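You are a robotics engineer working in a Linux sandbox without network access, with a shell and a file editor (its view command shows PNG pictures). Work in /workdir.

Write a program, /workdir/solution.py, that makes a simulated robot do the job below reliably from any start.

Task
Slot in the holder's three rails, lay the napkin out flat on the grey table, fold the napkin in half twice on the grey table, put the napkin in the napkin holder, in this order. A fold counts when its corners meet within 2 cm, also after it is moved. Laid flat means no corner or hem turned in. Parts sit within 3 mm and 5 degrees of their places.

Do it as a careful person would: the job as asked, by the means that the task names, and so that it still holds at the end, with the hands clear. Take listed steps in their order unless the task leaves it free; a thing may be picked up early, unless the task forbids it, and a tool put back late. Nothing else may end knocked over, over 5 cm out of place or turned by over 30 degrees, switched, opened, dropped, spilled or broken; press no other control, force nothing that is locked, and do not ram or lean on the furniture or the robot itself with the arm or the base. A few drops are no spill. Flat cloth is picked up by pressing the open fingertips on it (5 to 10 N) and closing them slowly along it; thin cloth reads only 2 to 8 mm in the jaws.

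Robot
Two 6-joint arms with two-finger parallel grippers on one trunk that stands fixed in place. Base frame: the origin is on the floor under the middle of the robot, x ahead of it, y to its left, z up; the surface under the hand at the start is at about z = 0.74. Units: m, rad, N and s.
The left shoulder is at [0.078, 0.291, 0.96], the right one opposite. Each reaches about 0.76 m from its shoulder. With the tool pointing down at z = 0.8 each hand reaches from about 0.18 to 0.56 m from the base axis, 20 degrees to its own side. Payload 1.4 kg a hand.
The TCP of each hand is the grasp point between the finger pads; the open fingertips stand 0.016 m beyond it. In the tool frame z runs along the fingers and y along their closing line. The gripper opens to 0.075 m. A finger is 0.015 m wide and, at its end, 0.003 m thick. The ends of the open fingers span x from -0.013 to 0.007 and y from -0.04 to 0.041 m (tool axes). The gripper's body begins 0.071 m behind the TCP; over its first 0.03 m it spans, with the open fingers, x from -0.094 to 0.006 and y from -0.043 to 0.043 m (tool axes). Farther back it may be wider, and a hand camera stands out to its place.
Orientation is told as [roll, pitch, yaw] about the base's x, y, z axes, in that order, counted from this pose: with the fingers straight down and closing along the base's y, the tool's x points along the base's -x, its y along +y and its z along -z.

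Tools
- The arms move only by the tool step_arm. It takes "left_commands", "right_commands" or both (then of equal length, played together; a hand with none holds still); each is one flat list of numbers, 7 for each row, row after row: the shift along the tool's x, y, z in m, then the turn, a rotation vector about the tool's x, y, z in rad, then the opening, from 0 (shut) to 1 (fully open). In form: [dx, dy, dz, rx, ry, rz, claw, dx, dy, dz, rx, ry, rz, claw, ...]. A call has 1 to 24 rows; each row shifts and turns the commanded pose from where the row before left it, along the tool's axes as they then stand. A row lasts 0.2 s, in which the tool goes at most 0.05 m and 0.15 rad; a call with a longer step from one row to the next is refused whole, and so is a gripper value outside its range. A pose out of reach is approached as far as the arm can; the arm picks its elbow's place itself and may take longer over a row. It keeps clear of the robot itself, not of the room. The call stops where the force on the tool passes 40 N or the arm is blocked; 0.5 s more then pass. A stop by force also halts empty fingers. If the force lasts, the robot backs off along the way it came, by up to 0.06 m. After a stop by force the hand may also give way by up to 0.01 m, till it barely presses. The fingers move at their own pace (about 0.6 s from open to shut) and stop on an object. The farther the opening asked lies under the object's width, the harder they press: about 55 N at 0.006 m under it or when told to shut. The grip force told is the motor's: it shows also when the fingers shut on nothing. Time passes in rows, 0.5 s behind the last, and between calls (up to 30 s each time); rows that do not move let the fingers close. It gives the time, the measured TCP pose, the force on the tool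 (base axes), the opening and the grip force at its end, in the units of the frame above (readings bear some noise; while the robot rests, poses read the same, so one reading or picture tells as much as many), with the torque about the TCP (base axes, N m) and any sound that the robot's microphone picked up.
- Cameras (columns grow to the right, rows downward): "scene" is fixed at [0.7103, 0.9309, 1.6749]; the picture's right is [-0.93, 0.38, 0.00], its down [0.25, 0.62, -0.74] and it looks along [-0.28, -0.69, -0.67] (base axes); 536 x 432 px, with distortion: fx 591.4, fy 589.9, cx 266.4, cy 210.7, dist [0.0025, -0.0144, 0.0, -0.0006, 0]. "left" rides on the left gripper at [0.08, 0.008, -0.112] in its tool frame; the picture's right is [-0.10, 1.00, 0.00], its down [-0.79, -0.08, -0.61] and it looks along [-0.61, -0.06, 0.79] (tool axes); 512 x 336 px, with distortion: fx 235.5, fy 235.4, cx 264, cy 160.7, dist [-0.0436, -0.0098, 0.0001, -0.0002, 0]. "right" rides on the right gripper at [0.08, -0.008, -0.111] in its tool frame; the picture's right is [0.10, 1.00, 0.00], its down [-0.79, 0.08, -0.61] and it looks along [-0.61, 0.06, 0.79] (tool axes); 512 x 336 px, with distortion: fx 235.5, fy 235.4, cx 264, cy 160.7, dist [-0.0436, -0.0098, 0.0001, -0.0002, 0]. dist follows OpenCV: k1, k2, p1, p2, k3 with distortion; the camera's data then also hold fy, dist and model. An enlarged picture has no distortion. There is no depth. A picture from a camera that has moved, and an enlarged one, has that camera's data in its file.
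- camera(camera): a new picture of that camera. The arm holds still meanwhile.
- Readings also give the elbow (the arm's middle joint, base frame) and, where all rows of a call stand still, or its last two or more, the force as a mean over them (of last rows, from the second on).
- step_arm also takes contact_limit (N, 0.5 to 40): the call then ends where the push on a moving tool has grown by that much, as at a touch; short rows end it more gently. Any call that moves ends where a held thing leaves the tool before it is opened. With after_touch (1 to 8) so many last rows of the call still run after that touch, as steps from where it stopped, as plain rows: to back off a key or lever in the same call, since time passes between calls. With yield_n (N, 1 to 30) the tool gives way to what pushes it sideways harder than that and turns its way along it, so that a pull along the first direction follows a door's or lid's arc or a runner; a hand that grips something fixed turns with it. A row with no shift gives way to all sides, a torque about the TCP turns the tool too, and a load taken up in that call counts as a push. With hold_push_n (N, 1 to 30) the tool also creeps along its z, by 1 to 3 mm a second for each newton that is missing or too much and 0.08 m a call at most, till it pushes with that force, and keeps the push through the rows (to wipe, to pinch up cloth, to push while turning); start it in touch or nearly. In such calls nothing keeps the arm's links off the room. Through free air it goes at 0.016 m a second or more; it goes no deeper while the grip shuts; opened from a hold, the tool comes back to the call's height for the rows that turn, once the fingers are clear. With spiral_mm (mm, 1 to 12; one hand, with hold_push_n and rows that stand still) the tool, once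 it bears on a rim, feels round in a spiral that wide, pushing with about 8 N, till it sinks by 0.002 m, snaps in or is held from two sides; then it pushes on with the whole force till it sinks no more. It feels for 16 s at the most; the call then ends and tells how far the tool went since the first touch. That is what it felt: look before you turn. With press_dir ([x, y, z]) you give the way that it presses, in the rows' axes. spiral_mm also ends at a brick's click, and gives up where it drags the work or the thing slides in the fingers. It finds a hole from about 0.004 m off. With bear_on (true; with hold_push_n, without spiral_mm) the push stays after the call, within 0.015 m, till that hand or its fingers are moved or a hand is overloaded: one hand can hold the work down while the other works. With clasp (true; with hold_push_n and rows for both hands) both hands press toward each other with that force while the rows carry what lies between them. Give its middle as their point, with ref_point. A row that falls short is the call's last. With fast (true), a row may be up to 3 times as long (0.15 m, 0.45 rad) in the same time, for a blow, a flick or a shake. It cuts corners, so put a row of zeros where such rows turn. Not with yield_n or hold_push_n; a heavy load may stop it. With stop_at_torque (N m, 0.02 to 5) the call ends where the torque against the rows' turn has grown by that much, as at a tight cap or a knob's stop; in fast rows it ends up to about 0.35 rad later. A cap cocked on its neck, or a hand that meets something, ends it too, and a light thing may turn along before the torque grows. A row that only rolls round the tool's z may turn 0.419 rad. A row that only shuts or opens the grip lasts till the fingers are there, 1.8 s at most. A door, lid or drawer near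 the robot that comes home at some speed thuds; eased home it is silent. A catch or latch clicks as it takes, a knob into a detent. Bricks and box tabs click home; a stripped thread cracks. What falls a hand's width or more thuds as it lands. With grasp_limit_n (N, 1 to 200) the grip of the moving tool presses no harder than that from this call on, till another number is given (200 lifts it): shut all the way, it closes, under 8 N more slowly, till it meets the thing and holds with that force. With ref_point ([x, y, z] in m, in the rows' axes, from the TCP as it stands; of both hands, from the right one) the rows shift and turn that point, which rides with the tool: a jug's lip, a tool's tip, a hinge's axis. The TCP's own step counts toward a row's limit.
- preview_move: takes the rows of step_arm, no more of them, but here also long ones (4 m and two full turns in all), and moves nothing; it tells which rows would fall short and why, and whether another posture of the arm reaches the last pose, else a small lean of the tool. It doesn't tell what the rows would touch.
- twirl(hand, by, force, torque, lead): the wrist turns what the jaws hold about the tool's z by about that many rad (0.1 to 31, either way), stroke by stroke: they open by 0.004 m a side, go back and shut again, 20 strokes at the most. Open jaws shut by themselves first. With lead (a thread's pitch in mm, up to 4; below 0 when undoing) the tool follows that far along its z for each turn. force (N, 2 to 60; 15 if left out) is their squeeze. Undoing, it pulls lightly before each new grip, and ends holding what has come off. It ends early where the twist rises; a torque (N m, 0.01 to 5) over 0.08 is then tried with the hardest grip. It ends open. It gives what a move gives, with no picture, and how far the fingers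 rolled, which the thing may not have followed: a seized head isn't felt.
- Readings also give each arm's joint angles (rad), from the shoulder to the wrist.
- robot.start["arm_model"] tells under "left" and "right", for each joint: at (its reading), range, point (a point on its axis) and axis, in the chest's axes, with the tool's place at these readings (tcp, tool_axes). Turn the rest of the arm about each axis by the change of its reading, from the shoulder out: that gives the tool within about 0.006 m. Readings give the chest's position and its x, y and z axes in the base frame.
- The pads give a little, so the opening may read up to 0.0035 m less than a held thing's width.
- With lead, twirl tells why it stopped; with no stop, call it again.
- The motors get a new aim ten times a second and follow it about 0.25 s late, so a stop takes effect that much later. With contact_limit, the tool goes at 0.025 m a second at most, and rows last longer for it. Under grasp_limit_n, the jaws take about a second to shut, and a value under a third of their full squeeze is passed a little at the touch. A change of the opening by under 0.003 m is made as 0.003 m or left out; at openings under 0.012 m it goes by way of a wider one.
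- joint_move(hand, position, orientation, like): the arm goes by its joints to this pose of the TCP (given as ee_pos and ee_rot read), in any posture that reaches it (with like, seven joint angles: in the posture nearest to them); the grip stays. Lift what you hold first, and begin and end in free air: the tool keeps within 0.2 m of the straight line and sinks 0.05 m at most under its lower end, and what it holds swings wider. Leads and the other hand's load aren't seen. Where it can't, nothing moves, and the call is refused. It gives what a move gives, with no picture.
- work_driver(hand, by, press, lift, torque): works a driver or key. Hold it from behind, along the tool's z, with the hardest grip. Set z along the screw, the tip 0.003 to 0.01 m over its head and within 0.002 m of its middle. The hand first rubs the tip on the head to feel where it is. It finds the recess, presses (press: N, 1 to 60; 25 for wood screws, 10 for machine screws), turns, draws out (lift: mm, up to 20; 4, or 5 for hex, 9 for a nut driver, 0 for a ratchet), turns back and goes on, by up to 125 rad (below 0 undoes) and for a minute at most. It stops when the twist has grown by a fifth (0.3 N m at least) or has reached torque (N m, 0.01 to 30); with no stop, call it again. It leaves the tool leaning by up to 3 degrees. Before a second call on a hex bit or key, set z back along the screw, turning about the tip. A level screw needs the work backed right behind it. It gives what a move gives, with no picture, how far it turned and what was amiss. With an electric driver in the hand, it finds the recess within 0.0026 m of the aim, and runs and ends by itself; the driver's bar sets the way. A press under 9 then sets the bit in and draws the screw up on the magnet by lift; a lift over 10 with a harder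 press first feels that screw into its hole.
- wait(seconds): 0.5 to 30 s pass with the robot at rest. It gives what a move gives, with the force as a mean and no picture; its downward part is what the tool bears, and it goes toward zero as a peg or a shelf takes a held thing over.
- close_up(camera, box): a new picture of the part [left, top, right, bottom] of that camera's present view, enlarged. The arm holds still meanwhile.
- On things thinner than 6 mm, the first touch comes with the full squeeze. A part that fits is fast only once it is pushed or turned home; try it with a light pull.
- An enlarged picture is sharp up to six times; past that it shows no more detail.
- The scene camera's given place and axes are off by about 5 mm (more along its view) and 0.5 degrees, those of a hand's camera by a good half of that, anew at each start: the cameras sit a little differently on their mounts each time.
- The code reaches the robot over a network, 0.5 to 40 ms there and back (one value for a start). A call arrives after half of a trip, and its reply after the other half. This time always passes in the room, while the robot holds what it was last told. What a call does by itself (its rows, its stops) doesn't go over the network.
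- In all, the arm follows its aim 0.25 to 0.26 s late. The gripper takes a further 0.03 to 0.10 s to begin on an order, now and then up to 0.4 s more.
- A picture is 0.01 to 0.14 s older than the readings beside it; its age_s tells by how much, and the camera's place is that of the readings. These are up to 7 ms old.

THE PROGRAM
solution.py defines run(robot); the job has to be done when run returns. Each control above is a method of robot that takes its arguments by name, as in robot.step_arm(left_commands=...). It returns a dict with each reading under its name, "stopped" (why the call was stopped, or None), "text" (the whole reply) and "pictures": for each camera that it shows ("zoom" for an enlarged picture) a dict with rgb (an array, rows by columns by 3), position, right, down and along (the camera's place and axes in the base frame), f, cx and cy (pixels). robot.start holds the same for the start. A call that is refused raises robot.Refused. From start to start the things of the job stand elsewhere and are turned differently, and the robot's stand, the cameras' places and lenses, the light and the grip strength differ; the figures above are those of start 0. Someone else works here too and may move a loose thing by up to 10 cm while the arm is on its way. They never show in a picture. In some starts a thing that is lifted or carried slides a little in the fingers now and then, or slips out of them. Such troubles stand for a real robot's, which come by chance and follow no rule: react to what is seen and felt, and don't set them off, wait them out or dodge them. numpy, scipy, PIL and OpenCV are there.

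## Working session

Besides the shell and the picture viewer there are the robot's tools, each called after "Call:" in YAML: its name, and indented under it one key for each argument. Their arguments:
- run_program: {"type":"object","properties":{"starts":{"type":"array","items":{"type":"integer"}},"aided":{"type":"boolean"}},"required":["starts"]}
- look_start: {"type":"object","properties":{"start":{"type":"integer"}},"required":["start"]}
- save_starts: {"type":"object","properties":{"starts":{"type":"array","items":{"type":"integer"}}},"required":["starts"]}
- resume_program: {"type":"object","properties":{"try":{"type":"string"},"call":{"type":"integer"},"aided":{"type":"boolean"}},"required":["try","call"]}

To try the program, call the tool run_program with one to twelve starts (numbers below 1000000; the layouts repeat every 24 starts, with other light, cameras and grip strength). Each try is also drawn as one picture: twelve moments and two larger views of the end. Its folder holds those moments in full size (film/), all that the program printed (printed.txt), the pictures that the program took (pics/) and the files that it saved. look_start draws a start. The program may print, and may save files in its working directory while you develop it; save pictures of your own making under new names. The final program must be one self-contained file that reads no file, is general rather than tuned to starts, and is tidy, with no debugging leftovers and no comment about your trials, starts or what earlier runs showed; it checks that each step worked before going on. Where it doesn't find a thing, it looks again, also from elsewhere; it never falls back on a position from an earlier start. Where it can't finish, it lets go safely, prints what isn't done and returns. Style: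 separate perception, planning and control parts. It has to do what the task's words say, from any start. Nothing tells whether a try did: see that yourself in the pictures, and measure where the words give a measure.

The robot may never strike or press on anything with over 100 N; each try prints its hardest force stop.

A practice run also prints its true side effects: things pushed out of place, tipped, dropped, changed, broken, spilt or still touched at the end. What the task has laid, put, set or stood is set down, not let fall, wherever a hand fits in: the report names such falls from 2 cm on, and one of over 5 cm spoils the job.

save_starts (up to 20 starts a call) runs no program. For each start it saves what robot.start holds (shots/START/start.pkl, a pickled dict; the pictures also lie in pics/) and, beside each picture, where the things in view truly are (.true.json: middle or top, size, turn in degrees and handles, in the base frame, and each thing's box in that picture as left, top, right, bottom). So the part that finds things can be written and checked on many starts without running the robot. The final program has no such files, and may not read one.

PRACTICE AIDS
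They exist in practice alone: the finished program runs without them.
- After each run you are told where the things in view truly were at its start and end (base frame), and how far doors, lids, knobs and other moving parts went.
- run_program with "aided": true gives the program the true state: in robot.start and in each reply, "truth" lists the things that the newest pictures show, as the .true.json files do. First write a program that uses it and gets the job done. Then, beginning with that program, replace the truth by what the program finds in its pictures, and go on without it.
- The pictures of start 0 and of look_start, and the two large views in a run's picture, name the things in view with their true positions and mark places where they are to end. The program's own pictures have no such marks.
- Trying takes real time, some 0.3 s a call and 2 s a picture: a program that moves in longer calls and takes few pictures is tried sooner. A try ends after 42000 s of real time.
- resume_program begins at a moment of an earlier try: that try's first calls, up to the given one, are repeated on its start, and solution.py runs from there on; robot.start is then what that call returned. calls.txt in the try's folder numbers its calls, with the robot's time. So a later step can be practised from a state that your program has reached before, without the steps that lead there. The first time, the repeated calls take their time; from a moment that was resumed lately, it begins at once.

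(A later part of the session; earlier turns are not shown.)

```bash
cd /workdir && cat parts/p60* parts/p42* parts/p20*
```

```text
# =============================================================================
# Control: the arms
# =============================================================================

class Halt(Exception):
    """A step that cannot be finished."""


class Arm:
    """One arm's readings and commands.

    goal is where the tool is meant to be. The pose that the robot is told, aim, leads it by
    what the joints' friction takes, and by what a wanted push on the work takes."""

    BEHIND = np.array([-10, -27, -13, -16, -15, -18]) * 1e-3
    AHEAD = np.array([10, 20, 15, 13, 15, 18]) * 1e-3
    PLAY = np.array([3.2, 1.1, 0.0, 1.6, 2.5, 3.7]) * 1e-3
    STIFFNESS = np.array([80.0, 80.0, 80.0, 10.0, 10.0, 10.0])

    def __init__(self, name, start):
        self.name, self.side = name, 1 if name == "left" else -1
        chest = Pose(start["chest position"], np.array(start["chest axes"]).T)
        self.told = self.chain = Chain(start["arm_model"][name], chest)
        tool = Pose(start[name + "_ee_pos"], Rotation.from_euler("xyz", start[name + "_ee_rot"]).as_matrix() @ FINGERS_DOWN)
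        self.told_mount = self.mount = tool.inverse() @ View(start["pictures"][name]).pose
        self.opening, self.lead = JAW_TRAVEL, np.zeros(6)
        self.read(start)
        self.restart()

    def read(self, reply):
        self.motors = np.array(reply[self.name + "_joint angles"])[Chain.MOVING]
        self.width = reply[self.name + "_gripper_width"]
        self.squeeze = reply[self.name + "_gripper_force"]

    def read_camera(self, camera):
        """Takes the joint angles from the pose that is told with a picture."""
        tool, slopes = self.told.jacobian(self.motors)
        error = tool.error_to(camera @ self.told_mount.inverse())
        self.motors = self.motors + np.linalg.lstsq(slopes, error, rcond=1e-3)[0]

    def calibrate(self, offsets, mount):
        self.chain = self.told.offset_by(offsets)
        self.mount = self.told_mount.turned(mount[3:]).shifted(mount[:3])
        self.goal = self.chain.forward(self.goal_q)

    @property
    def q(self):
        return self.motors - self.PLAY * np.clip(self.lead / self.AHEAD, -1, 1)

    @property
    def pose(self):
        return self.chain.forward(self.q)

    def restart(self):
        """Takes the command to lie where the arm is."""
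        self.aim_q, self.lead, self.push = self.motors, np.zeros(6), np.zeros(3)
        self.stay()

    def stay(self):
        """Makes the place that the arm has got to its goal."""
        self.goal_q, self.goal = self.q, self.pose

    def advance(self, q, push):
        """Moves the goal on to these joint angles, and gives the aim that brings the arm there."""
        self.lead = np.clip(self.lead + 5 * (q - self.goal_q), self.BEHIND, self.AHEAD)
        (self.goal, slopes), self.goal_q, self.push = self.chain.jacobian(q), q, push
        return q + self.lead + slopes[:3].T @ push / self.STIFFNESS

    def trim(self):
        """The aim that takes out what is left of the error in free air."""
        error = self.goal_q - self.q
        lag = np.clip(self.aim_q - self.q, 1.6 * self.BEHIND, 1.6 * self.AHEAD)
        lead = np.where(error > 0, np.maximum(lag, 0.8 * self.AHEAD), np.minimum(lag, 0.8 * self.BEHIND))
        self.lead = np.where(np.abs(error) > 0.0015, lead, lag - error)
        return self.goal_q + self.lead

    @property
    def tip(self):
        return self.pose @ FINGERTIP

    @property
    def miss(self):
        return self.goal @ FINGERTIP - self.tip


class Way:
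    """A waypoint: the tool's pose, the jaws' opening and the force to push with. None keeps the pose or opening."""

    def __init__(self, pose=None, opening=None, push=(0.0, 0.0, 0.0), swing=False):
        self.pose, self.opening, self.push, self.swing = pose, opening, np.array(push, float), swing


class Rig:
    """The robot's arms and cameras."""

    def __init__(self, robot):
        self.robot = robot
        self.arms = {name: Arm(name, robot.start) for name in HANDS}
        self.left, self.right = self.arms["left"], self.arms["right"]
        self.grey = {name: View(picture).grey for name, picture in robot.start["pictures"].items()}
        self.scene, self.scene_error = View(robot.start["pictures"]["scene"]), Pose()
        self.reply = robot.start

    def other(self, arm):
        return self.left if arm is self.right else self.right

    def read(self, reply):
        self.reply = reply
        for arm in self.arms.values():
            arm.read(reply)

    def look(self, camera, box=None):
        if box is None:
            reply = self.robot.camera(camera=camera)
        else:
            reply = self.robot.close_up(camera=camera, box=[int(v) for v in box])
        picture = reply["pictures"][camera if box is None else "zoom"]
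        view = View(picture, self.grey[camera])
        if camera in self.arms:
            arm = self.arms[camera]
            arm.read_camera(view.pose)
            view.pose = arm.pose @ arm.mount
            view.mark_fingers(arm.pose, arm.width)
        else:
            view.pose = self.scene_error @ view.pose
        for arm in self.arms.values():
            if arm.name != camera:
                view.mark_balls(arm.chain.body(arm.q))
        record(self, camera, picture, reply, view)  #DEV
        return view

    def zoom(self, point, reach, camera="scene", view=None):
        """An enlarged picture of the level square that reaches so far round the point. A hand's camera needs its present view."""
        view = view or self.scene
        pixels = view.project(box_corners(point, (reach, reach, 0.0)))
        low = np.clip(pixels.min(axis=0), 0, view.size - 41)
        return self.look(camera, np.r_[low, np.clip(pixels.max(axis=0), low + 40, view.size - 1)])

    def move(self, *legs, speed=0.035, settle=0.0, free=True, **options):
        """Runs legs, each a dict from arm to Way, the arms in step. speed is in metres a row.

        With settle, it corrects the end till it is that near. A move in free air that falls short
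        is tried once more. Tells whether it ran to its end."""
        tracks = {arm: [] for arm in self.arms.values() if any(arm in leg for leg in legs)}
        for number, leg in enumerate(legs):
            count = max(self.rows_for(arm, way, speed) for arm, way in leg.items())
            parts = np.arange(1, count + 1) / count
            if number == len(legs) - 1 and count > 1:
                parts = np.r_[parts[:-1], 1 - 0.3 / count, 1.0]
            for arm, track in tracks.items():
                track += self.track(arm, leg.get(arm, Way(push=arm.push)), parts)
        ends = {arm: Way(arm.goal, arm.opening) for arm in tracks}
        done = self.play(tracks, **options)
        if free and not done and not self.reply["stopped"]:
            done = self.move(ends, speed=speed, free=False)
        if done and settle:
            self.settle(list(tracks), settle)
        return done

    def go(self, arm, pose=None, opening=None, push=(0.0, 0.0, 0.0), swing=False, **options):
        return self.move({arm: Way(pose, opening, push, swing)}, **options)

    def settle(self, arms, within, tries=3):
        for _ in range(tries):
            off = [arm for arm in arms if norm(arm.miss) > within or arm.goal.gap(arm.pose)[1] > 8 * within]
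            if not off:
                return
            self.play({arm: [(arm.trim(), arm.opening)] for arm in off})

    @staticmethod
    def rows_for(arm, way, speed):
        q = arm.goal_q if way.pose is None else arm.chain.solve(way.pose, None if way.swing else arm.goal_q)[0]
        shift, turn = arm.goal.gap(arm.chain.forward(q))
        turn = max(turn, np.abs(q - arm.goal_q).max() * (1.0 if way.swing else 0.5))
        jaws = 0.0 if way.opening is None else abs(way.opening - arm.opening)
        return int(np.ceil(max(shift / speed, turn / min(0.13, 6 * speed), norm(way.push - arm.push) / 4,
                               jaws / speed if speed < 0.01 else 0.0, 0.5)))

    @staticmethod
    def track(arm, way, parts):
        """The aims and openings of one leg: straight, or by the joints if it is a swing."""
        begin, begin_q, push, opening = arm.goal, arm.goal_q, arm.push, arm.opening
        end = begin if way.pose is None else way.pose
        end_q = arm.chain.solve(end)[0] if way.swing else None
        arm.opening = opening if way.opening is None else float(np.clip(way.opening, 0, JAW_TRAVEL))
        rows = []
        for part in parts:
            if way.swing:
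                q = begin_q + part * (end_q - begin_q)
            else:
                q = arm.chain.solve(begin.toward(end, part), arm.goal_q)[0]
                if part == 1 and norm(arm.chain.forward(q) @ FINGERTIP - end @ FINGERTIP) > .004: log('UNREACHED', arm.name, end.p, arm.chain.forward(q).gap(end))  #DEV
            rows.append((arm.advance(q, push + part * (way.push - push)), opening + part * (arm.opening - opening)))
        return rows

    def play(self, tracks, **options):
        """Sends tracks of (aim, opening) as rows that keep to the robot's limits."""
        rows = {arm: [] for arm in tracks}
        last = {arm: arm.aim_q for arm in tracks}
        for aims in zip(*tracks.values()):
            gaps = [arm.told.forward(last[arm]).gap(arm.told.forward(q)) for arm, (q, _) in zip(tracks, aims)]
            count = int(np.ceil(max(max(shift / 0.047, turn / 0.143, 0.5) for shift, turn in gaps)))
            for arm, (q, opening) in zip(tracks, aims):
                for before, after in zip(np.linspace(last[arm], q, count + 1), np.linspace(last[arm], q, count + 1)[1:]):
                    step = arm.told.forward(before).inverse() @ arm.told.forward(after)
                    rows[arm].append((after, [*step.p, *rotvec(step.R), opening / JAW_TRAVEL]))
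                last[arm] = q
        for first in range(0, len(next(iter(rows.values()))), 24):
            chunks = {arm: rows[arm][first:first + 24] for arm in rows}
            self.read(self.robot.step_arm(**{arm.name + "_commands": [float(v) for _, row in chunk for v in row]
                                             for arm, chunk in chunks.items()}, **options))
            for arm, chunk in chunks.items():
                arm.aim_q = chunk[-1][0]
            trace(self, chunks)  #DEV
            if self.reply["stopped"]:
                for arm in chunks:
                    arm.restart()
                return False
            short = [arm for arm in chunks if arm.name + " hand out of reach" in self.reply["text"]]
            if short:
                for arm in chunks:
                    arm.restart()
                    self.resync(arm)
                return False
        return True

    def resync(self, arm):
        """Sets the robot's command to where the arm is. Tells whether the robot took that."""
        try:
            reply = self.robot.joint_move(hand=arm.name, position=self.reply[arm.name + "_ee_pos"],
                                          orientation=self.reply[arm.name + "_ee_rot"], like=self.reply[arm.name + "_joint angles"])
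        except self.robot.Refused:
            log('  RESYNC refused')  #DEV
            return False
        arm.restart()
        self.read(reply)
        log('  RESYNC', arm.name, ((arm.aim_q - arm.motors) * 1000).round(), self.reply['time_s'], self.reply['text'][:200] if self.reply['stopped'] else '')  #DEV
        return True

    def renew(self, arm):
        """Commands an arm in free air anew, if it rests farther from its goal than friction accounts for."""
        goal = arm.goal
        if (np.abs(arm.goal_q - arm.q) > 1.2 * arm.AHEAD).any() and self.resync(arm):
            self.go(arm, goal, free=False)


def tip_pose(tip, axes):
    """The tool's pose that has its fingertips at this point."""
    return Pose(np.asarray(tip, float) - axes @ FINGERTIP, axes)


def outward(arm, point):
    return direction(heading(np.asarray(point) - arm.chain.base))


def carry_pose(tip, yaw, lean=0.0):
    """The fingers leaning by so much about their closing line, away from the camera's side."""
    return tip_pose(tip, tool_axes(yaw, lean * direction(yaw)))


def arms_apart(joints):
    """The gap between two arms at these joint angles."""
    return balls_apart(*(arm.chain.body(q) for arm, q in joints.items()))


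def clearance(poses):
    return arms_apart({arm: arm.chain.solve(pose)[0] for arm, pose in poses.items()})


def route_clearance(joints, stages):
    """The least gap between the arms, or one and the stand, on swings through stages of joint angles."""
    gaps = []
    for stage in stages:
        for part in np.linspace(0.1, 1, 10):
            now = {arm: q + part * (stage.get(arm, q) - q) for arm, q in joints.items()}
            gaps += [arms_apart(now)] + [arm.chain.off_stand(now[arm]) + 0.013 for arm in stage]
        joints = {**joints, **stage}
    return min(gaps)


def plan_route(joints, goals, idle):
    """Stages of poses that take the arms from these joint angles to their goals, clear of the robot. Idle arms may make way."""
    singly = [{arm: pose} for arm, pose in goals.items()]
    aside = {arm: rest_pose(arm) for arm in joints if arm in goals or arm in idle}
    halfway = {arm: arm.chain.forward((joints[arm] + arm.chain.solve(pose)[0]) / 2) for arm, pose in goals.items()}
    routes = [[goals], singly, singly[::-1]]
    routes += [[{arm: pose.shifted([out, 0.0, 0.0]) for arm, pose in halfway.items()}, goals] for out in (0.05, 0.1)]
    routes += [[{arm: pose}, goals] for arm, pose in aside.items()] + [[aside, goals]]
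    best = (-np.inf, None)
    for route in routes:
        gap = route_clearance(joints, [{arm: arm.chain.solve(pose)[0] for arm, pose in stage.items()} for stage in route])
        best = (gap, route) if gap > best[0] + 0.003 else best
        if gap > 0.025:
            break
    if best[0] < .025 or best[1] is not routes[0]: log(f'  ROUTE gap {best[0]:.3f}', [i for i, r in enumerate(routes) if r is best[1]], [[a.name for a in s] for s in best[1]])  #DEV
    return best[1]


def off_holder(arm, q, holder):
    """How far the hand, but for its fingertips, keeps from the holder."""
    balls = np.delete(arm.chain.body(q)[9:], 8, axis=0)
    return min(off_box(balls, holder, (BASE_HALF, BASE_HALF, POST_TOP)), balls_apart(balls, np.c_[holder @ PEARLS, [0.011] * 4]))


def can_hold(arm, pose):
    """Whether the arm reaches this pose clear of the stand."""
    q, reached = arm.chain.solve(pose)
    return reached and arm.chain.off_stand(q) > 0.018


def arching(begin, end, part, up):
    """The pose that has gone part of the way from one pose to another, and up of the way in height."""
    pose = begin.toward(end, part)
    return Pose(at_height(pose.p, begin.toward(end, up).p[2]), pose.R)


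def can_pinch(arm, pose, holder):
    """Whether the arm reaches this low pose with something to spare, clear of the stand and the holder."""
    wrist = pose @ [-0.044, 0.0, -0.185] - arm.chain.base
    if norm(wrist[:2]) > 0.55 or abs(wrap(tool_yaw(pose) - heading(wrist))) > 2.0:
        return False
    q, reached = arm.chain.solve(pose.shifted(0.008 * outward(arm, pose.p)))
    return reached and arm.chain.off_stand(q) > 0.022 and off_holder(arm, q, holder) > 0.003


def pinch_pose(arm, point, yaw, swerve, holder, lean=0.0):
    """A reachable pose with both fingertips level at this point, turned from yaw by swerve at most, and its cost.

    It leans by lean or more, if it can."""
    turns = np.arange(-int(swerve / 0.13), int(swerve / 0.13) + 1) * 0.13
    for cost, turn, lean in sorted((abs(turn) + 0.8 * abs(part - lean), turn, part) for turn in turns
                                   for part in np.arange(-6, 7) * 0.1):
        pose = carry_pose(point, yaw + turn, lean)
        if can_pinch(arm, pose, holder):
            return pose, cost
    return None, np.inf


def view_pose(arm, target, yaw, height, slant=0.31):
    """A reachable pose from which the arm's camera, about so high, sees the target clear of the fingers."""
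    sight = unit([-0.3, 0.0, 0.95])
    for back in np.arange(0.0, 0.4, 0.03):
        for lift in (height, height - 0.03, height - 0.06):
            eye = target + lift * (UP - slant * direction(yaw)) - back * outward(arm, target)
            eye[0] = max(eye[0], NEAREST_X)
            axes = tool_axes(yaw)
            turn = np.cross(axes @ sight, unit(target - eye))
            axes = rot(unit(turn) * np.arcsin(norm(turn))) @ axes
            pose = Pose(eye - axes @ arm.mount.p, axes)
            q, reached = arm.chain.solve(pose)
            if reached and pose.p[0] > NEAREST_X and pose.p[2] > TABLE_Z + 0.1 and arm.chain.off_stand(q) > 0.02:
                return pose
    return None


def rest_pose(arm, swing=0.0):
    """A pose out of the way, with the arm swung so much farther to its side."""
    return carry_pose([0.29 + 0.1 * swing ** 2, 0.42 * arm.side, 0.94 - 0.025 * swing], 0.0).turned(swing * arm.side * UP, arm.chain.base)


def out_of_sight(arm, eye, points):
    """The rest pose in which the arm hides the fewest of these points from the eye."""
    rays = (points - eye) / np.linalg.norm(points - eye, axis=1, keepdims=True)

    def hidden(pose):
        balls = arm.chain.body(arm.chain.solve(pose)[0])
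        return (np.linalg.norm(np.cross(rays[:, None], balls[:, :3] - eye), axis=-1) < balls[:, 3] + 0.025).any(axis=1).sum()

    return min((rest_pose(arm, swing) for swing in (0.0, 0.3, 0.6, 0.9, 1.2)), key=hidden)


def tool_yaw(pose):
    """The yaw that tool_axes takes for this pose, lean aside."""
    lean = np.cross(-UP, pose.R[:, 2])
    upright = rot(-unit(lean) * np.arccos(np.clip(-pose.R[2, 2], -1, 1))) @ pose.R
    return heading(-upright[:, 0])


# =============================================================================
# Perception: pictures and colours
# =============================================================================

class View:
    """A picture with its camera model. grey is the table's colour in that camera."""

    def __init__(self, picture, grey=None):
        self.rgb = picture["rgb"]
        axes = np.array([picture["right"], picture["down"], picture["along"]], float).T
        self.pose = Pose(picture["position"], Rotation.from_matrix(axes).as_matrix())
        self.focal = np.array([picture["f"], picture.get("fy", picture["f"])], float)
        self.centre = np.array([picture["cx"], picture["cy"]], float)
        self.dist = np.array(picture.get("dist", np.zeros(5)), float)
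        self.size = np.array(self.rgb.shape[1::-1])
        level = max(np.percentile(self.rgb[..., 1], 75), 1.0) if grey is None else np.exp(grey[2])
        logs = np.log(cv2.GaussianBlur(self.rgb.astype(np.float32), (0, 0), 0.6 if level > 80 else 0.9) + np.float32(0.05 * level))
        red, blue = logs[..., 0] - logs[..., 1], logs[..., 2] - logs[..., 1]
        self.light = logs[..., 1]
        self.grey = self.table_colour(red, blue) if grey is None else grey
        self.red, self.blue = red - np.float32(self.grey[0]), blue - np.float32(self.grey[1])
        self.light = self.light - np.float32(self.grey[2])
        self.hidden = np.zeros(self.light.shape, bool)

    def mark_fingers(self, tool, width):
        """Marks what the gripper that carries the camera hides."""
        parts = [[[0.018, y, z] for y in np.linspace(-0.052, 0.052, 5) for z in (-0.067, -0.1)]]
        parts += [[[x, side * (width / 2 + y), z] for x, y, z in FINGER_SHAPE] for side in (-1, 1)]
        self.mark_hulls(tool, [parts[0], parts[1] + parts[2]] if width < 0.02 else parts, 0.022)

    def mark_hulls(self, frame, parts, margin):
        """Marks what the hulls of these sets of points in a frame hide, and margin rad round them."""
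        mask = np.zeros(self.light.shape, np.uint8)
        for part in parts:
            cv2.fillConvexPoly(mask, cv2.convexHull(self.project(frame @ part).astype(np.int32)), 1)
        width = 2 * int(margin * self.focal[0]) + 1
        self.hidden |= cv2.dilate(mask, cv2.getStructuringElement(cv2.MORPH_ELLIPSE, (width, width))) > 0

    def mark_balls(self, balls):
        """Marks what balls, rows of x, y, z and radius, may hide."""
        mask = self.hidden.astype(np.uint8)
        for centre, radius in zip(balls[:, :3], balls[:, 3] + 0.018):
            depth = (centre - self.pose.p) @ self.pose.R[:, 2]
            if depth > 0.5 * norm(centre - self.pose.p):
                cv2.circle(mask, tuple(int(v) for v in self.project(centre)), int(self.focal[0] * radius / depth), 1, -1)
        self.hidden = mask > 0

    def table_colour(self, red, blue):
        """The commonest colour where the table in front of the robot must lie."""
        x, y = np.meshgrid(np.linspace(0.28, 0.72, 45), np.linspace(-0.55, 0.55, 110))
        pixels = self.project(np.c_[x.ravel(), y.ravel(), np.full(x.size, TABLE_Z)])
        u, v = np.round(pixels[self.shows(pixels)]).astype(int).T
        colours = np.c_[red[v, u], blue[v, u], self.light[v, u]]
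        bright = np.percentile(self.light, 75)
        colours = colours[(np.abs(colours[:, :2]).max(axis=1) < 0.25) & (colours[:, 2] > bright - 0.5)
                          & (self.rgb[v, u].max(axis=1) < 245)]
        if len(colours) < 20:
            return np.array([0.0, 0.0, bright])
        trials = colours[::max(1, len(colours) // 150)]
        near = np.abs(trials[:, None, :2] - colours[None, :, :2]).max(axis=2) < 0.02
        return np.median(colours[near[near.sum(axis=1).argmax()]], axis=0)

    def placed(self, pose):
        """The same picture, taken to be seen from another camera pose."""
        other = copy.copy(self)
        other.pose = pose
        return other

    def project(self, points):
        local = (np.asarray(points, float) - self.pose.p) @ self.pose.R
        x, y = (local[..., i] / np.maximum(local[..., 2], 1e-4) for i in (0, 1))
        k1, k2, p1, p2 = self.dist[:4]
        r2 = np.minimum(x * x + y * y, 2.2)
        scale = 1 + k1 * r2 + k2 * r2 * r2
        bent = np.stack([x * scale + 2 * p1 * x * y + p2 * (r2 + 2 * x * x),
                         y * scale + 2 * p2 * x * y + p1 * (r2 + 2 * y * y)], axis=-1)
        return np.clip(bent * self.focal + self.centre, -1e4, 1e4)

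    def rays(self, pixels):
        bent = (np.asarray(pixels, float) - self.centre) / self.focal
        straight = bent
        for _ in range(6):
            r2 = (straight ** 2).sum(axis=-1, keepdims=True)
            straight = bent / (1 + self.dist[0] * r2 + self.dist[1] * r2 * r2)
        return np.concatenate([straight, np.ones_like(straight[..., :1])], axis=-1) @ self.pose.R.T

    def on_level(self, pixels, z):
        rays = self.rays(pixels)
        return self.pose.p + rays * ((z - self.pose.p[2]) / np.minimum(rays[..., 2:], -1e-3))

    def shows(self, pixels, margin=1):
        return ((pixels >= margin) & (pixels <= self.size - 1 - margin)).all(axis=-1)

    def sample(self, image, pixels):
        """Values of an image of this view at the pixels; 0 outside."""
        pixels = np.asarray(pixels, np.float32)
        grid = pixels if pixels.ndim == 3 else pixels.reshape(-1, 1, 2)
        values = cv2.remap(image.astype(np.float32, copy=False), grid, None, cv2.INTER_LINEAR)
        return values.reshape(pixels.shape[:-1])

    @property
    def purple(self):
        return np.minimum(self.red, self.blue * 1.3)

    @property
    def gold(self):
        return np.maximum(-self.blue - 0.5 * np.maximum(self.red, 0), 0) * (self.red > -0.08)

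    @property
    def brass(self):
        """High on a rail's top, whether that shows gold or glares white."""
        return self.gold + self.light

    @property
    def glitter(self):
        return cv2.GaussianBlur(np.abs(self.light - cv2.GaussianBlur(self.light, (0, 0), 1.6)), (0, 0), 1.2)

    @property
    def copper(self):
        return np.clip(self.red, -0.05, 0.3) * (self.blue < 0.1) * (self.blue > -0.4) * np.minimum(np.exp(self.light + 0.7), 1)


class Chart:
    """A level grid over the table: rows along x, columns along y."""

    def __init__(self, low, high, cell):
        self.low, self.cell = np.array(low[:2], float), cell
        self.shape = tuple(np.ceil((np.array(high[:2]) - self.low) / cell).astype(int) + 1)

    def points(self, z):
        return self.point(np.moveaxis(np.indices(self.shape), 0, -1), z)

    def point(self, index, z):
        xy = self.low + self.cell * np.asarray(index, float)
        return np.concatenate([xy, np.full_like(xy[..., :1], z)], axis=-1)

    def index(self, points):
        return (np.asarray(points, float)[..., :2] - self.low) / self.cell

    def draw(self, view, image, z):
        return view.sample(image, view.project(self.points(z)))


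def find_steps(view, image, points, along, toward, reach, least):
    """Looks across model edges for the image's rise in the direction toward.

    Gives the pixels found, the edges' normals in the picture, and which of them count."""
    pixels = view.project(points)
    tangent = view.project(points + 1e-3 * along) - pixels
    tangent /= np.maximum(np.linalg.norm(tangent, axis=1, keepdims=True), 1e-9)
    normal = tangent[:, ::-1] * [1, -1]
    normal *= np.where(((view.project(points + 1e-3 * toward) - pixels) * normal).sum(axis=1) < 0, -1, 1)[:, None]
    offsets = np.arange(-reach - 3, reach + 3.01, 0.5)
    lines = pixels[:, None] + offsets[None, :, None] * normal[:, None]
    profile = sum(view.sample(image, lines + side * tangent[:, None]) for side in (-1.5, 0, 1.5)) / 3
    rise = ndimage.gaussian_filter1d(profile, 2.0, axis=1, order=1)[:, 5:-5] * 6
    best = (rise * (1 - 0.3 * (offsets[5:-5] / (reach + 1)) ** 2))[:, 1:-1].argmax(axis=1) + 1
    before, peak, after = (rise[np.arange(len(best)), best + i] for i in (-1, 0, 1))
    fine = np.clip(0.5 * (before - after) / np.minimum(before - 2 * peak + after, -1e-6), -1, 1)
    found = pixels + (offsets[5:-5][best] + 0.5 * fine)[:, None] * normal
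    return found, normal, view.shows(found, 4) & view.shows(pixels, 4) & (peak > least)


def fit_edges(view, frame, points, found, normal, guess, slack, pivot, scale):
    """Moves a frame so that its points fall on the edges found.

    slack tells how far it may well be from the guess (shift, then turn about the pivot).
    Gives the frame, the errors in pixels and the fit's covariance for errors of one pixel."""
    def pose_of(v):
        return guess.turned(v[3:], pivot).shifted(v[:3])

    def misfit(v):
        return ((view.project(pose_of(v) @ points) - found) * normal).sum(axis=1)

    turn = rotvec(frame.R @ guess.R.T)
    v = np.r_[frame.p - guess.turned(turn, pivot).p, turn]
    for _ in range(6):
        errors = misfit(v)
        slopes = np.array([(misfit(v + 1e-5 * axis) - errors) / 1e-5 for axis in np.eye(6)]).T
        weights = 1 / (1 + (errors / scale) ** 2) ** 2 / max(scale, 1.0) ** 2
        normal_matrix = slopes.T @ (weights[:, None] * slopes) + np.diag(1 / np.square(slack))
        v = v - np.linalg.solve(normal_matrix, slopes.T @ (weights * errors) + v / np.square(slack))
    return pose_of(v), misfit(v), np.linalg.inv(normal_matrix)
```

```bash
cd /workdir && cat sv.py pv.py lib.py expc.py exp.py fl.sh ly.py st.py | head -150
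```

```text
# python sv.py run cam tagprefix cols scale [crop l,t,r,b] [slice]
from lib import *
import re
ims=[]; os.system('rm -f view/a.png')
for run in sum([sorted(glob.glob('runs/'+g)) for g in sys.argv[1].split(',')],[]):
  for cam in sys.argv[2].split(','):
    L=[m for m in re.findall(r'  pic (\d+) (\w+) (\S+)',open(run+'/log.txt').read()) if m[1]==cam and any(m[2].startswith(t) for t in sys.argv[3].split(','))]
    for n,c,t in eval('L[%s]'%(sys.argv[7] if len(sys.argv)>7 else ':')):
        d=pickle.load(open(f'{run}/rec/{int(n):03d}.pkl','rb')); im=cv2.imdecode(d['pic']['rgb'],1); sc=float(sys.argv[5])
        if c=='scene': im=cv2.resize(im,(512,412))[38:374]
        if len(sys.argv)>6 and sys.argv[6]!='-': l,t0,r,bm=eval(sys.argv[6]); im=im[t0:bm,l:r]
        im=cv2.resize(im,None,fx=sc,fy=sc,interpolation=cv2.INTER_AREA if sc<1 else cv2.INTER_CUBIC); text(im,f"{run.split('start')[-1]}:{n} {t}"); ims.append(im)
grid(ims,'view/a.png',int(sys.argv[4])); print(len(ims))
from lib import *
ims=[]
for a in sys.argv[2:]:
    run,ns=a.split(':')
    for n in ns.split(','):
        d=pickle.load(open(glob.glob(f'runs/{run}*/rec/{int(n):03d}.pkl')[0],'rb')); im=cv2.imdecode(d['pic']['rgb'],1)
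        im=cv2.resize(im,(512,336),interpolation=cv2.INTER_CUBIC); text(im,f'{run} {n} {d["cam"]} {d["tag"]}'); ims.append(im)
grid(ims,'view/a.png',int(sys.argv[1]))
import glob,pickle,json,sys,time,os
src=''.join(open(f).read() for f in sorted(glob.glob('/workdir/parts/p[0-9]*.py')))
exec(compile(src,'all_parts','exec'))
from grid import grid
np.set_printoptions(precision=4, suppress=True, linewidth=170)
def big(v,s=1): return cv2.resize(v.rgb[...,::-1].copy(),None,fx=s,fy=s,interpolation=cv2.INTER_CUBIC)
def dots(im,P,col,s=1,r=1):
    for p in np.reshape(P,(-1,2)): cv2.circle(im,tuple((((p+.5)*s-.5)*16).astype(int)),int(r*16),col,-1,cv2.LINE_AA,4)
def text(im,t,y=14): cv2.putText(im,t,(3,y),0,0.5,(0,0,0),3); cv2.putText(im,t,(3,y),0,0.5,(0,255,255),1)
def load(f):
    d=pickle.load(open(f,'rb')); d['pic']['rgb']=cv2.imdecode(d['pic']['rgb'],1)[...,::-1].copy(); d['view']=View(d['pic'],d['grey']); d['file']=f
    d['pose']={h:Pose(d['r'][h+'_ee_pos'],Rotation.from_euler('xyz',d['r'][h+'_ee_rot']).as_matrix()@FINGERS_DOWN) for h in HANDS}
    if 'cal' in d: d['view'].pose=Pose(*d['cal']); d['pose']={h:Pose(*d['tools'][h]) for h in HANDS}
    if d['cam']!='scene': d['view'].mark_fingers(d['pose'][d['cam']],d['r'][d['cam']+'_gripper_width'])
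    if 'fingers' in d: d['view'].hidden=np.unpackbits(d['fingers']).reshape(d['view'].light.shape)>0
    return d
def recs(run): return [load(f) for f in sorted(glob.glob(f'/workdir/runs/{run}/rec/*.pkl'))]
def shot(k):
    return pickle.load(open(f'/workdir/shots/{k}/start.pkl','rb')), json.load(open(f'/workdir/shots/{k}/pics/000_scene.true.json'))['things']
def scoop_axes(psi,th,side): return tool_axes(psi+side*np.pi/2,th*direction(psi))
def low_pose(low,axes,opening):
    up=axes[:,1]*np.sign(axes[2,1]); return tip_pose(low+(opening/2+0.003)*up,axes)
def guarded(f):
    def run(robot):
        try: f(robot)
        except KeyboardInterrupt: log('watchdog')
        except Exception:
            import traceback; log('ERROR',traceback.format_exc())
    return run
import glob
@guarded
def run(robot):
    b,extra=restore(Bench,robot,glob.glob(f'/workdir/runs/061_start{start_number()}/ck_flat_*.pkl')[0]); DEV['limit']=600; DEV['judge']=lambda *a:True
    f=Folder(b); s=b.check_sheet(flat_pose(Spreader(b).place(.44,0),0),SPREAD)
    s=f.halve(s); checkpoint(b,'half')
    if s: s=f.quarter(s); checkpoint(b,'quarter')
    if s: log('PUT',f.put_in_holder(s))
for r in runs/$1; do echo $r; grep -E "^HEM|hem across|  lower|  depth|  drawn|  hems (left|right)|ERROR|Error|UNREACH|TEXT" $r/log.txt | cut -c1-170; done; python ly.py "$1"
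import sys,glob,re,ast,numpy as np
# per stage: layers 2,3,4 (bottom to top of the quarter) relative to layer 1, in the sheet frame
for g in sys.argv[1:]:
  for d in sorted(glob.glob('runs/'+g)):
    o=None; out=[]; n4=0; laid=0
    LL=open(d+'/log.txt').readlines()
    for i,l in enumerate(LL):
        if l.startswith('SHEET') and o is not None: m=re.findall(r'\[([^\]]*)\]',l); out.append('{'+'x'.join(m[1].replace('.','').split())+' r'+m[2].split()[0][:-1]+'}') if m[2].split() else 0
        if l.startswith(('  scooped','  far')): out.append(' '.join(l.split()))
        if l.startswith(('ERROR','HALT','Traceback')): out.append(l[:80])
        if not l.startswith('NAPKIN'): continue
        nx=[x for x in LL[i:i+4] if x.startswith('SHEET')]; qy=float(nx[0].split(']')[1].split()[0]) if nx else -1.53
        tag=l.split()[1]; c=np.array(ast.literal_eval(l[l.index('[['):l.index(']]')+2]))[:,:2].astype(float)
        def fr(y): return c[o]@np.array([[np.cos(y),-np.sin(y)],[np.sin(y),np.cos(y)]])
        f=lambda v:','.join(str(int(round(x))) for x in v)
        mx=int(np.linalg.norm(c[:,None]-c[None],axis=-1).max())
        if tag=='z-pinched':
            far=np.argsort(c[:,1])[:2]; near=np.argsort(c[:,1])[2:]; far=far[np.argsort(c[far,0])]; near=near[np.argsort(c[near,0])]; o=[far[0],far[1],near[1],near[0]]; n4=laid=0
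            out.append('\n  pinch L%d R%d'%(np.linalg.norm(c[o[2]]-c[o[3]]),np.linalg.norm(c[o[0]]-c[o[1]])))
        elif o is None: continue
        elif tag in('z-before','z-ready','z-mid','check2') or tag=='z-laid' and not laid: p=fr(-.55); out.append(f'{tag[2:]} F{f(p[1]-p[0])} N{f(p[2]-p[3])}'); laid=1
        elif tag in('check4','under','z-tow','z-shut'):
            p=fr(np.pi-.3 if not n4 else qy)*[1,-1]; out.append(('\n    ' if tag in('check4',) and not n4 else '')+f'{tag} '+' '.join(f(q-p[0]) for q in p[1:])+f' ={mx}'); n4+=1
    print(d[5:],' | '.join(out))
import sys,glob,re
for d in sorted(glob.glob('runs/'+sys.argv[1])):
    out=[]; real=''
    for l in open(d+'/log.txt'):
        if l.startswith('    t='): real=l.split()[1][5:]
        elif l.startswith('NAPKIN check'): out.append(' >'+re.search(r'open (\S+)',l)[1][1:]+' |')
        elif l.startswith('NAPKIN z-let'): out.append(' let'+re.search(r'open (\S+)',l)[1][1:])
        elif l.startswith('GRIPS'): out.append(' '+l.split()[-1].replace('away','A').replace('toward','T'))
        elif l.startswith(('TOW','SHORT','TAKE','FIX','SLIDE','COMB','FLAT')): out.append(' '+l.split()[0])
        elif l.startswith(('FOLD1','FOLD2','PUT','DONE','HALT','FOLD no','ERROR','watchdog')): out.append(' '+re.sub(r'\.? +',' ',l.strip())[:50])
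        elif 'TEXT' in l and 'left the tool' not in l:
            w=' !'+('body' if 'body' in l else 'other' if 'other arm' in l else 'blocked' if 'blocked' in l else 'force' if 'force' in l else 'sound' if 'sound' in l or 'thud' in l else 'joint')
            if out[-1:]!=[w]: out.append(w)
    print(d.split('start')[-1]+':',''.join(out),f'[{real}]')
```

```bash
cd /workdir && python ly.py '104_start*' | cut -c1-260; python sv.py '104_start*' left ready,at 6 0.62
```

```text
104_start120 
  pinch L297 R292 | laid F3,1 N0,2 | before F2,0 N-1,1 | ready F2,1 N1,0 | 
    check4 -6,5 -7,2 -4,4 =7 | {168x170 r9} | check4 -7,5 -7,0 -5,3 =8 | {173x166 r8} | check4 -6,5 -4,-1 -4,4 =7 | {172x165 r7} | under -6,4 -5,-1 -4,4 =7 | scooped 0.0023 | z-tow 6,3 -8,0 -5,4 =14 | check4 -7,16 -4,-9 -7,-8 =25 | {164x168 r3}
104_start126 
  pinch L294 R297 | laid F7,0 N8,7 | before F6,-1 N9,10 | ready F6,-2 N2,16 | 
    check4 5,-11 -3,-14 -22,-17 =28 | {155x179 r12} | check4 6,-8 -1,-15 -21,-20 =29 | {145x173 r11} | {273x330 r203} | {308x324 r181} | {285x257 r98} | {251x331 r50} | {333x332 r7} | 
  pinch L298 R284 | laid F-2,-2 N0,9 | before F-3,-2 N0,11 | ready F-3,-2 N-5,11 | 
    check4 -38,61 -13,106 -129,-11 =164 | {174x190 r28} | {248x223 r79} | {329x273 r211} | {325x283 r207} | {242x292 r33} | {270x324 r23} | {330x326 r13} | {295x329 r14} | {333x329 r7} | 
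  pinch L295 R285 | laid F-6,-1 N3,11 | before F-5,-1 N3,11 | ready F-6,0 N1,12 | 
    check4 -42,64 -36,58 -86,13 =86 | {172x190 r30} | {237x236 r78} | {315x219 r49} | {280x330 r10} | {331x330 r10} | {300x330 r19} | {333x333 r11} | {300x333 r6} | {333x334 r8} | 
  pinch L295 R294 | laid F13,-5 N24,4 | before F14,-6 N23,4 | ready F12,-7 N23,-18 | 
    check4 -19,-37 -75,88 8,107 =146 | {176x199 r51} | {234x238 r96} | {267x284 r133} | {329x324 r216} | {274x275 r97} | {246x259 r67} | {259x316 r67} | {261x327 r18} | {330x331 r6}
104_start127 
  pinch L291 R291 | laid F-4,7 N-2,-1 | before F-5,6 N-2,-1 | ready F-4,8 N0,-1 | 
    check4 -37,75 -40,76 -98,23 =100 | {178x180 r31} | {245x222 r97} | {232x257 r104} | {289x240 r120} | {291x298 r68} | {266x330 r25} | {333x331 r42} | {307x332 r20} | {332x334 r41} | {307x332 r34} | {333x333 r39} | {296x325 r21} | {333x331 r39} | {295x332 r1
104_start130 
104_start133 
  pinch L296 R294 | laid F-8,5 N-7,0 | before F-8,5 N-7,0 | ready F-7,5 N-6,1 | 
    check4 -23,90 -25,91 -120,-9 =138 | {166x174 r21} | {314x297 r196} | {330x244 r104} | {330x274 r263} | {330x263 r204} | {228x259 r100} | {245x279 r63} | {261x294 r106} | {329x273 r205} | {330x229 r100} | {330x245 r162} | {330x233 r206} | {330x259 r229} | {
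  pinch L276 R290 | laid F7,11 N14,-1 | before F8,11 N14,-1 | ready F9,10 N13,0 | 
    check4 -7,1 -2,-9 -21,1 =21 | {159x172 r12} | check4 -7,0 3,-12 -19,-3 =24 | {156x169 r12} | check4 -7,1 3,-12 -20,-2 =25 | {156x167 r10} | check4 -7,2 3,-12 -20,-2 =25 | {156x166 r9} | check4 -7,2 4,-12 -20,-2 =26 | {155x165 r8} | {312x318 r195} | {298x32
104_start135 
  pinch L297 R298 | laid F-4,1 N-2,1 | before F-5,2 N-1,4 | ready F-4,2 N0,-4 | 
    check4 -20,75 -10,93 -98,-39 =158 | {167x180 r20} | {281x236 r95} | {222x241 r71} | {247x297 r112} | {239x311 r118} | {239x311 r119} | {256x309 r46} | {332x325 r7} | 
  pinch L284 R258 | laid F-28,103 N-41,-4 | before F-35,93 N-41,-5 | ready F-33,94 N-39,-3 | 
    check4 -46,97 -53,102 -93,105 =140 | {176x184 r19} | {272x224 r108} | {261x224 r97} | {236x209 r61} | {270x193 r55} | {273x197 r63} | {241x259 r113} | {256x246 r49} | {262x249 r23} | {259x260 r46} | {230x256 r20} | {272x260 r59} | {269x253 r69} | {263x292 
  pinch L293 R272 | laid F-18,43 N-21,5 | before F-22,42 N-20,5 | ready F-20,44 N-20,10 | 
    check4 -17,71 -23,158 -123,40 =159 | {158x193 r16} | {327x219 r165} | {223x335 r118}
104_start136 
  pinch L277 R291 | laid F-12,-1 N-20,16 | before F-13,-2 N-21,15 | ready F-13,-1 N-18,15 | 
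    check4 -21,6 -2,10 -2,12 =22 | {166x169 r13} | check4 -21,5 -3,10 -2,12 =22 | {166x170 r14} | check4 -22,5 -3,10 -2,11 =22 | {167x170 r15} | check4 -21,5 -2,11 -2,12 =21 | {170x169 r13} | under -22,3 -3,10 -3,12 =22 | scooped 0.0028 | z-tow -20,1 -7,12 -4,
104_start137 
  pinch L288 R294 | laid F0,4 N-1,-2 | before F-1,4 N0,-1 | ready F-1,3 N0,1 | 
    check4 -43,91 -53,90 -138,45 =145 | {180x176 r29} | {260x284 r131} | {260x284 r132} | {278x290 r152} | {289x286 r125} | {266x294 r20} | {333x299 r22} | {296x333 r4} | {332x330 r4} | 
  pinch L297 R288 | laid F-12,7 N-4,1 | before F-13,7 N-4,1 | ready F-12,8 N-8,22 | 
    check4 -17,9 -3,10 -6,8 =19 | {164x166 r7} | check4 -20,7 -4,7 -7,7 =20 | {165x166 r9} | check4 -19,7 -3,8 -7,7 =19 | {166x166 r7} | under -19,5 -3,7 -7,7 =19 | scooped 0.0016 | z-tow -18,6 -33,7 -26,2 =33 | check4 -3,-2 -11,-19 -5,-12 =21 | {166x165 r4}
104_start140 
  pinch L297 R295 | laid F-2,1 N-5,2 | before F-3,1 N-5,2 | ready F-2,2 N-3,1 | 
    check4 -11,9 4,-5 -29,3 =33 | {162x175 r16} | check4 -13,6 5,-6 -28,-4 =33 | {160x172 r13} | check4 -12,6 6,-7 -28,-6 =34 | {159x169 r14} | under -11,6 6,-5 -28,-6 =34 | scooped 0.0041 | z-tow -12,5 1,-5 -31,-7 =32 | check4 -3,0 -5,-31 -1,-36 =36 | {164x16
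104_start143 
30
```

View /workdir/view/a.png

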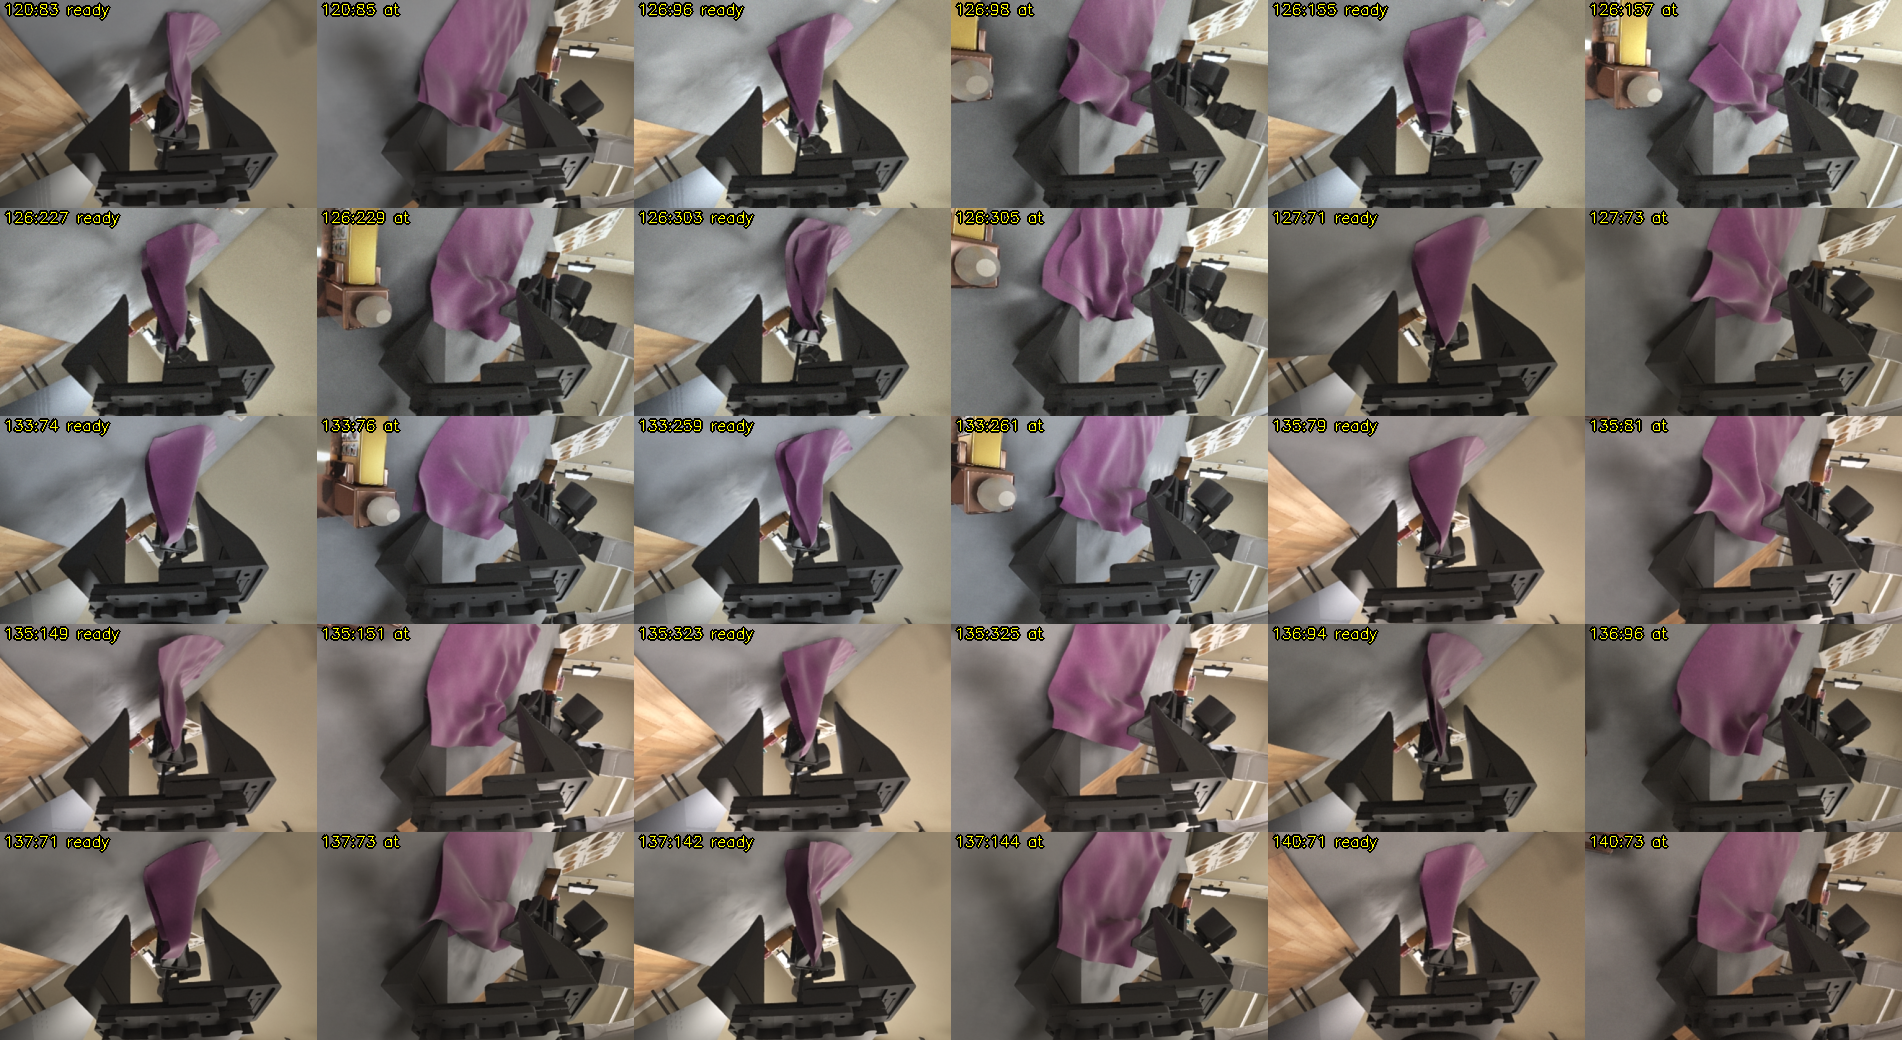

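```bash
cd /workdir && python sv.py '104_start120,104_start136,104_start137,104_start140' left w-table-top,s-table-low,w-holder-top,s-holder-low,s-holder-top 5 0.75 - -5: ; for s in 120 136 137 140; do grep -E "^NAPKIN (s-table-top|under|z-tow|z-laid|s-holder-top)" runs/104_start$s/log.txt | tail -5 | cut -c1-150; done
```

```text
20
NAPKIN s-table-top open 0.27 top 0.759 [[396, -5, 743], [398, -8, 746], [398, -5, 741], [391, -8, 741]] sides [6. 5. 6. 8.]
NAPKIN under open 0.24 top 0.768 [[447, -143, 743], [452, -142, 746], [447, -141, 741], [451, -147, 741]] sides [6. 6. 7. 7.]
NAPKIN z-tow open 0.22 top 0.822 [[452, -51, 742], [456, -48, 746], [453, -62, 741], [456, -56, 742]] sides [ 6.  6. 15.  7.]
NAPKIN z-laid open 0.25 top 0.779 [[450, 177, 751], [453, 178, 754], [450, 152, 749], [457, 168, 750]] sides [11.  4. 27. 17.]
NAPKIN s-holder-top open 0.26 top 0.771 [[450, 176, 751], [453, 177, 754], [450, 152, 749], [457, 168, 750]] sides [11.  4. 26. 17.]
NAPKIN s-table-top open 0.27 top 0.762 [[401, 24, 745], [418, 14, 742], [396, 15, 741], [401, 26, 741]] sides [ 4. 20. 22. 12.]
NAPKIN under open 0.24 top 0.774 [[379, -182, 743], [385, -163, 742], [389, -185, 741], [377, -182, 741]] sides [ 3. 20. 22. 12.]
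NAPKIN z-tow open 0.2 top 0.826 [[391, -83, 743], [401, -70, 741], [403, -90, 741], [391, -86, 741]] sides [ 4. 17. 20. 13.]
NAPKIN z-laid open 0.24 top 0.788 [[393, 140, 751], [417, 111, 756], [407, 131, 749], [395, 135, 749]] sides [ 6. 38. 23. 13.]
NAPKIN s-holder-top open 0.25 top 0.783 [[393, 139, 751], [417, 111, 756], [407, 131, 749], [394, 135, 749]] sides [ 5. 37. 23. 14.]
NAPKIN s-table-top open 0.26 top 0.76 [[398, -2, 742], [400, -5, 742], [392, -11, 741], [411, -7, 741]] sides [14.  4. 10. 19.]
NAPKIN under open 0.23 top 0.772 [[399, -148, 742], [399, -144, 742], [406, -151, 741], [400, -132, 741]] sides [16.  4. 10. 20.]
NAPKIN z-tow open 0.24 top 0.819 [[406, -60, 744], [411, -67, 744], [414, -93, 741], [407, -75, 741]] sides [15.  9. 26. 19.]
NAPKIN z-laid open 0.26 top 0.783 [[403, 163, 752], [409, 157, 753], [415, 145, 783], [412, 147, 769]] sides [25.  9. 33. 14.]
NAPKIN s-holder-top open 0.27 top 0.783 [[403, 163, 752], [409, 157, 753], [415, 145, 783], [412, 147, 769]] sides [25.  9. 33. 14.]
NAPKIN s-table-top open 0.26 top 0.765 [[399, -35, 746], [417, -26, 741], [404, -31, 748], [432, -37, 743]] sides [33. 21. 16. 29.]
NAPKIN under open 0.24 top 0.774 [[449, -193, 746], [438, -176, 741], [444, -187, 748], [449, -159, 743]] sides [34. 21. 14. 29.]
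NAPKIN z-tow open 0.2 top 0.83 [[460, -90, 747], [450, -77, 741], [455, -89, 747], [461, -58, 743]] sides [32. 17. 14. 32.]
NAPKIN z-laid open 0.24 top 0.786 [[465, 135, 773], [469, 105, 749], [472, 105, 757], [468, 141, 751]] sides [23. 39.  9. 37.]
NAPKIN s-holder-top open 0.26 top 0.778 [[465, 136, 774], [469, 105, 749], [472, 105, 757], [468, 141, 751]] sides [24. 40.  9. 37.]
```

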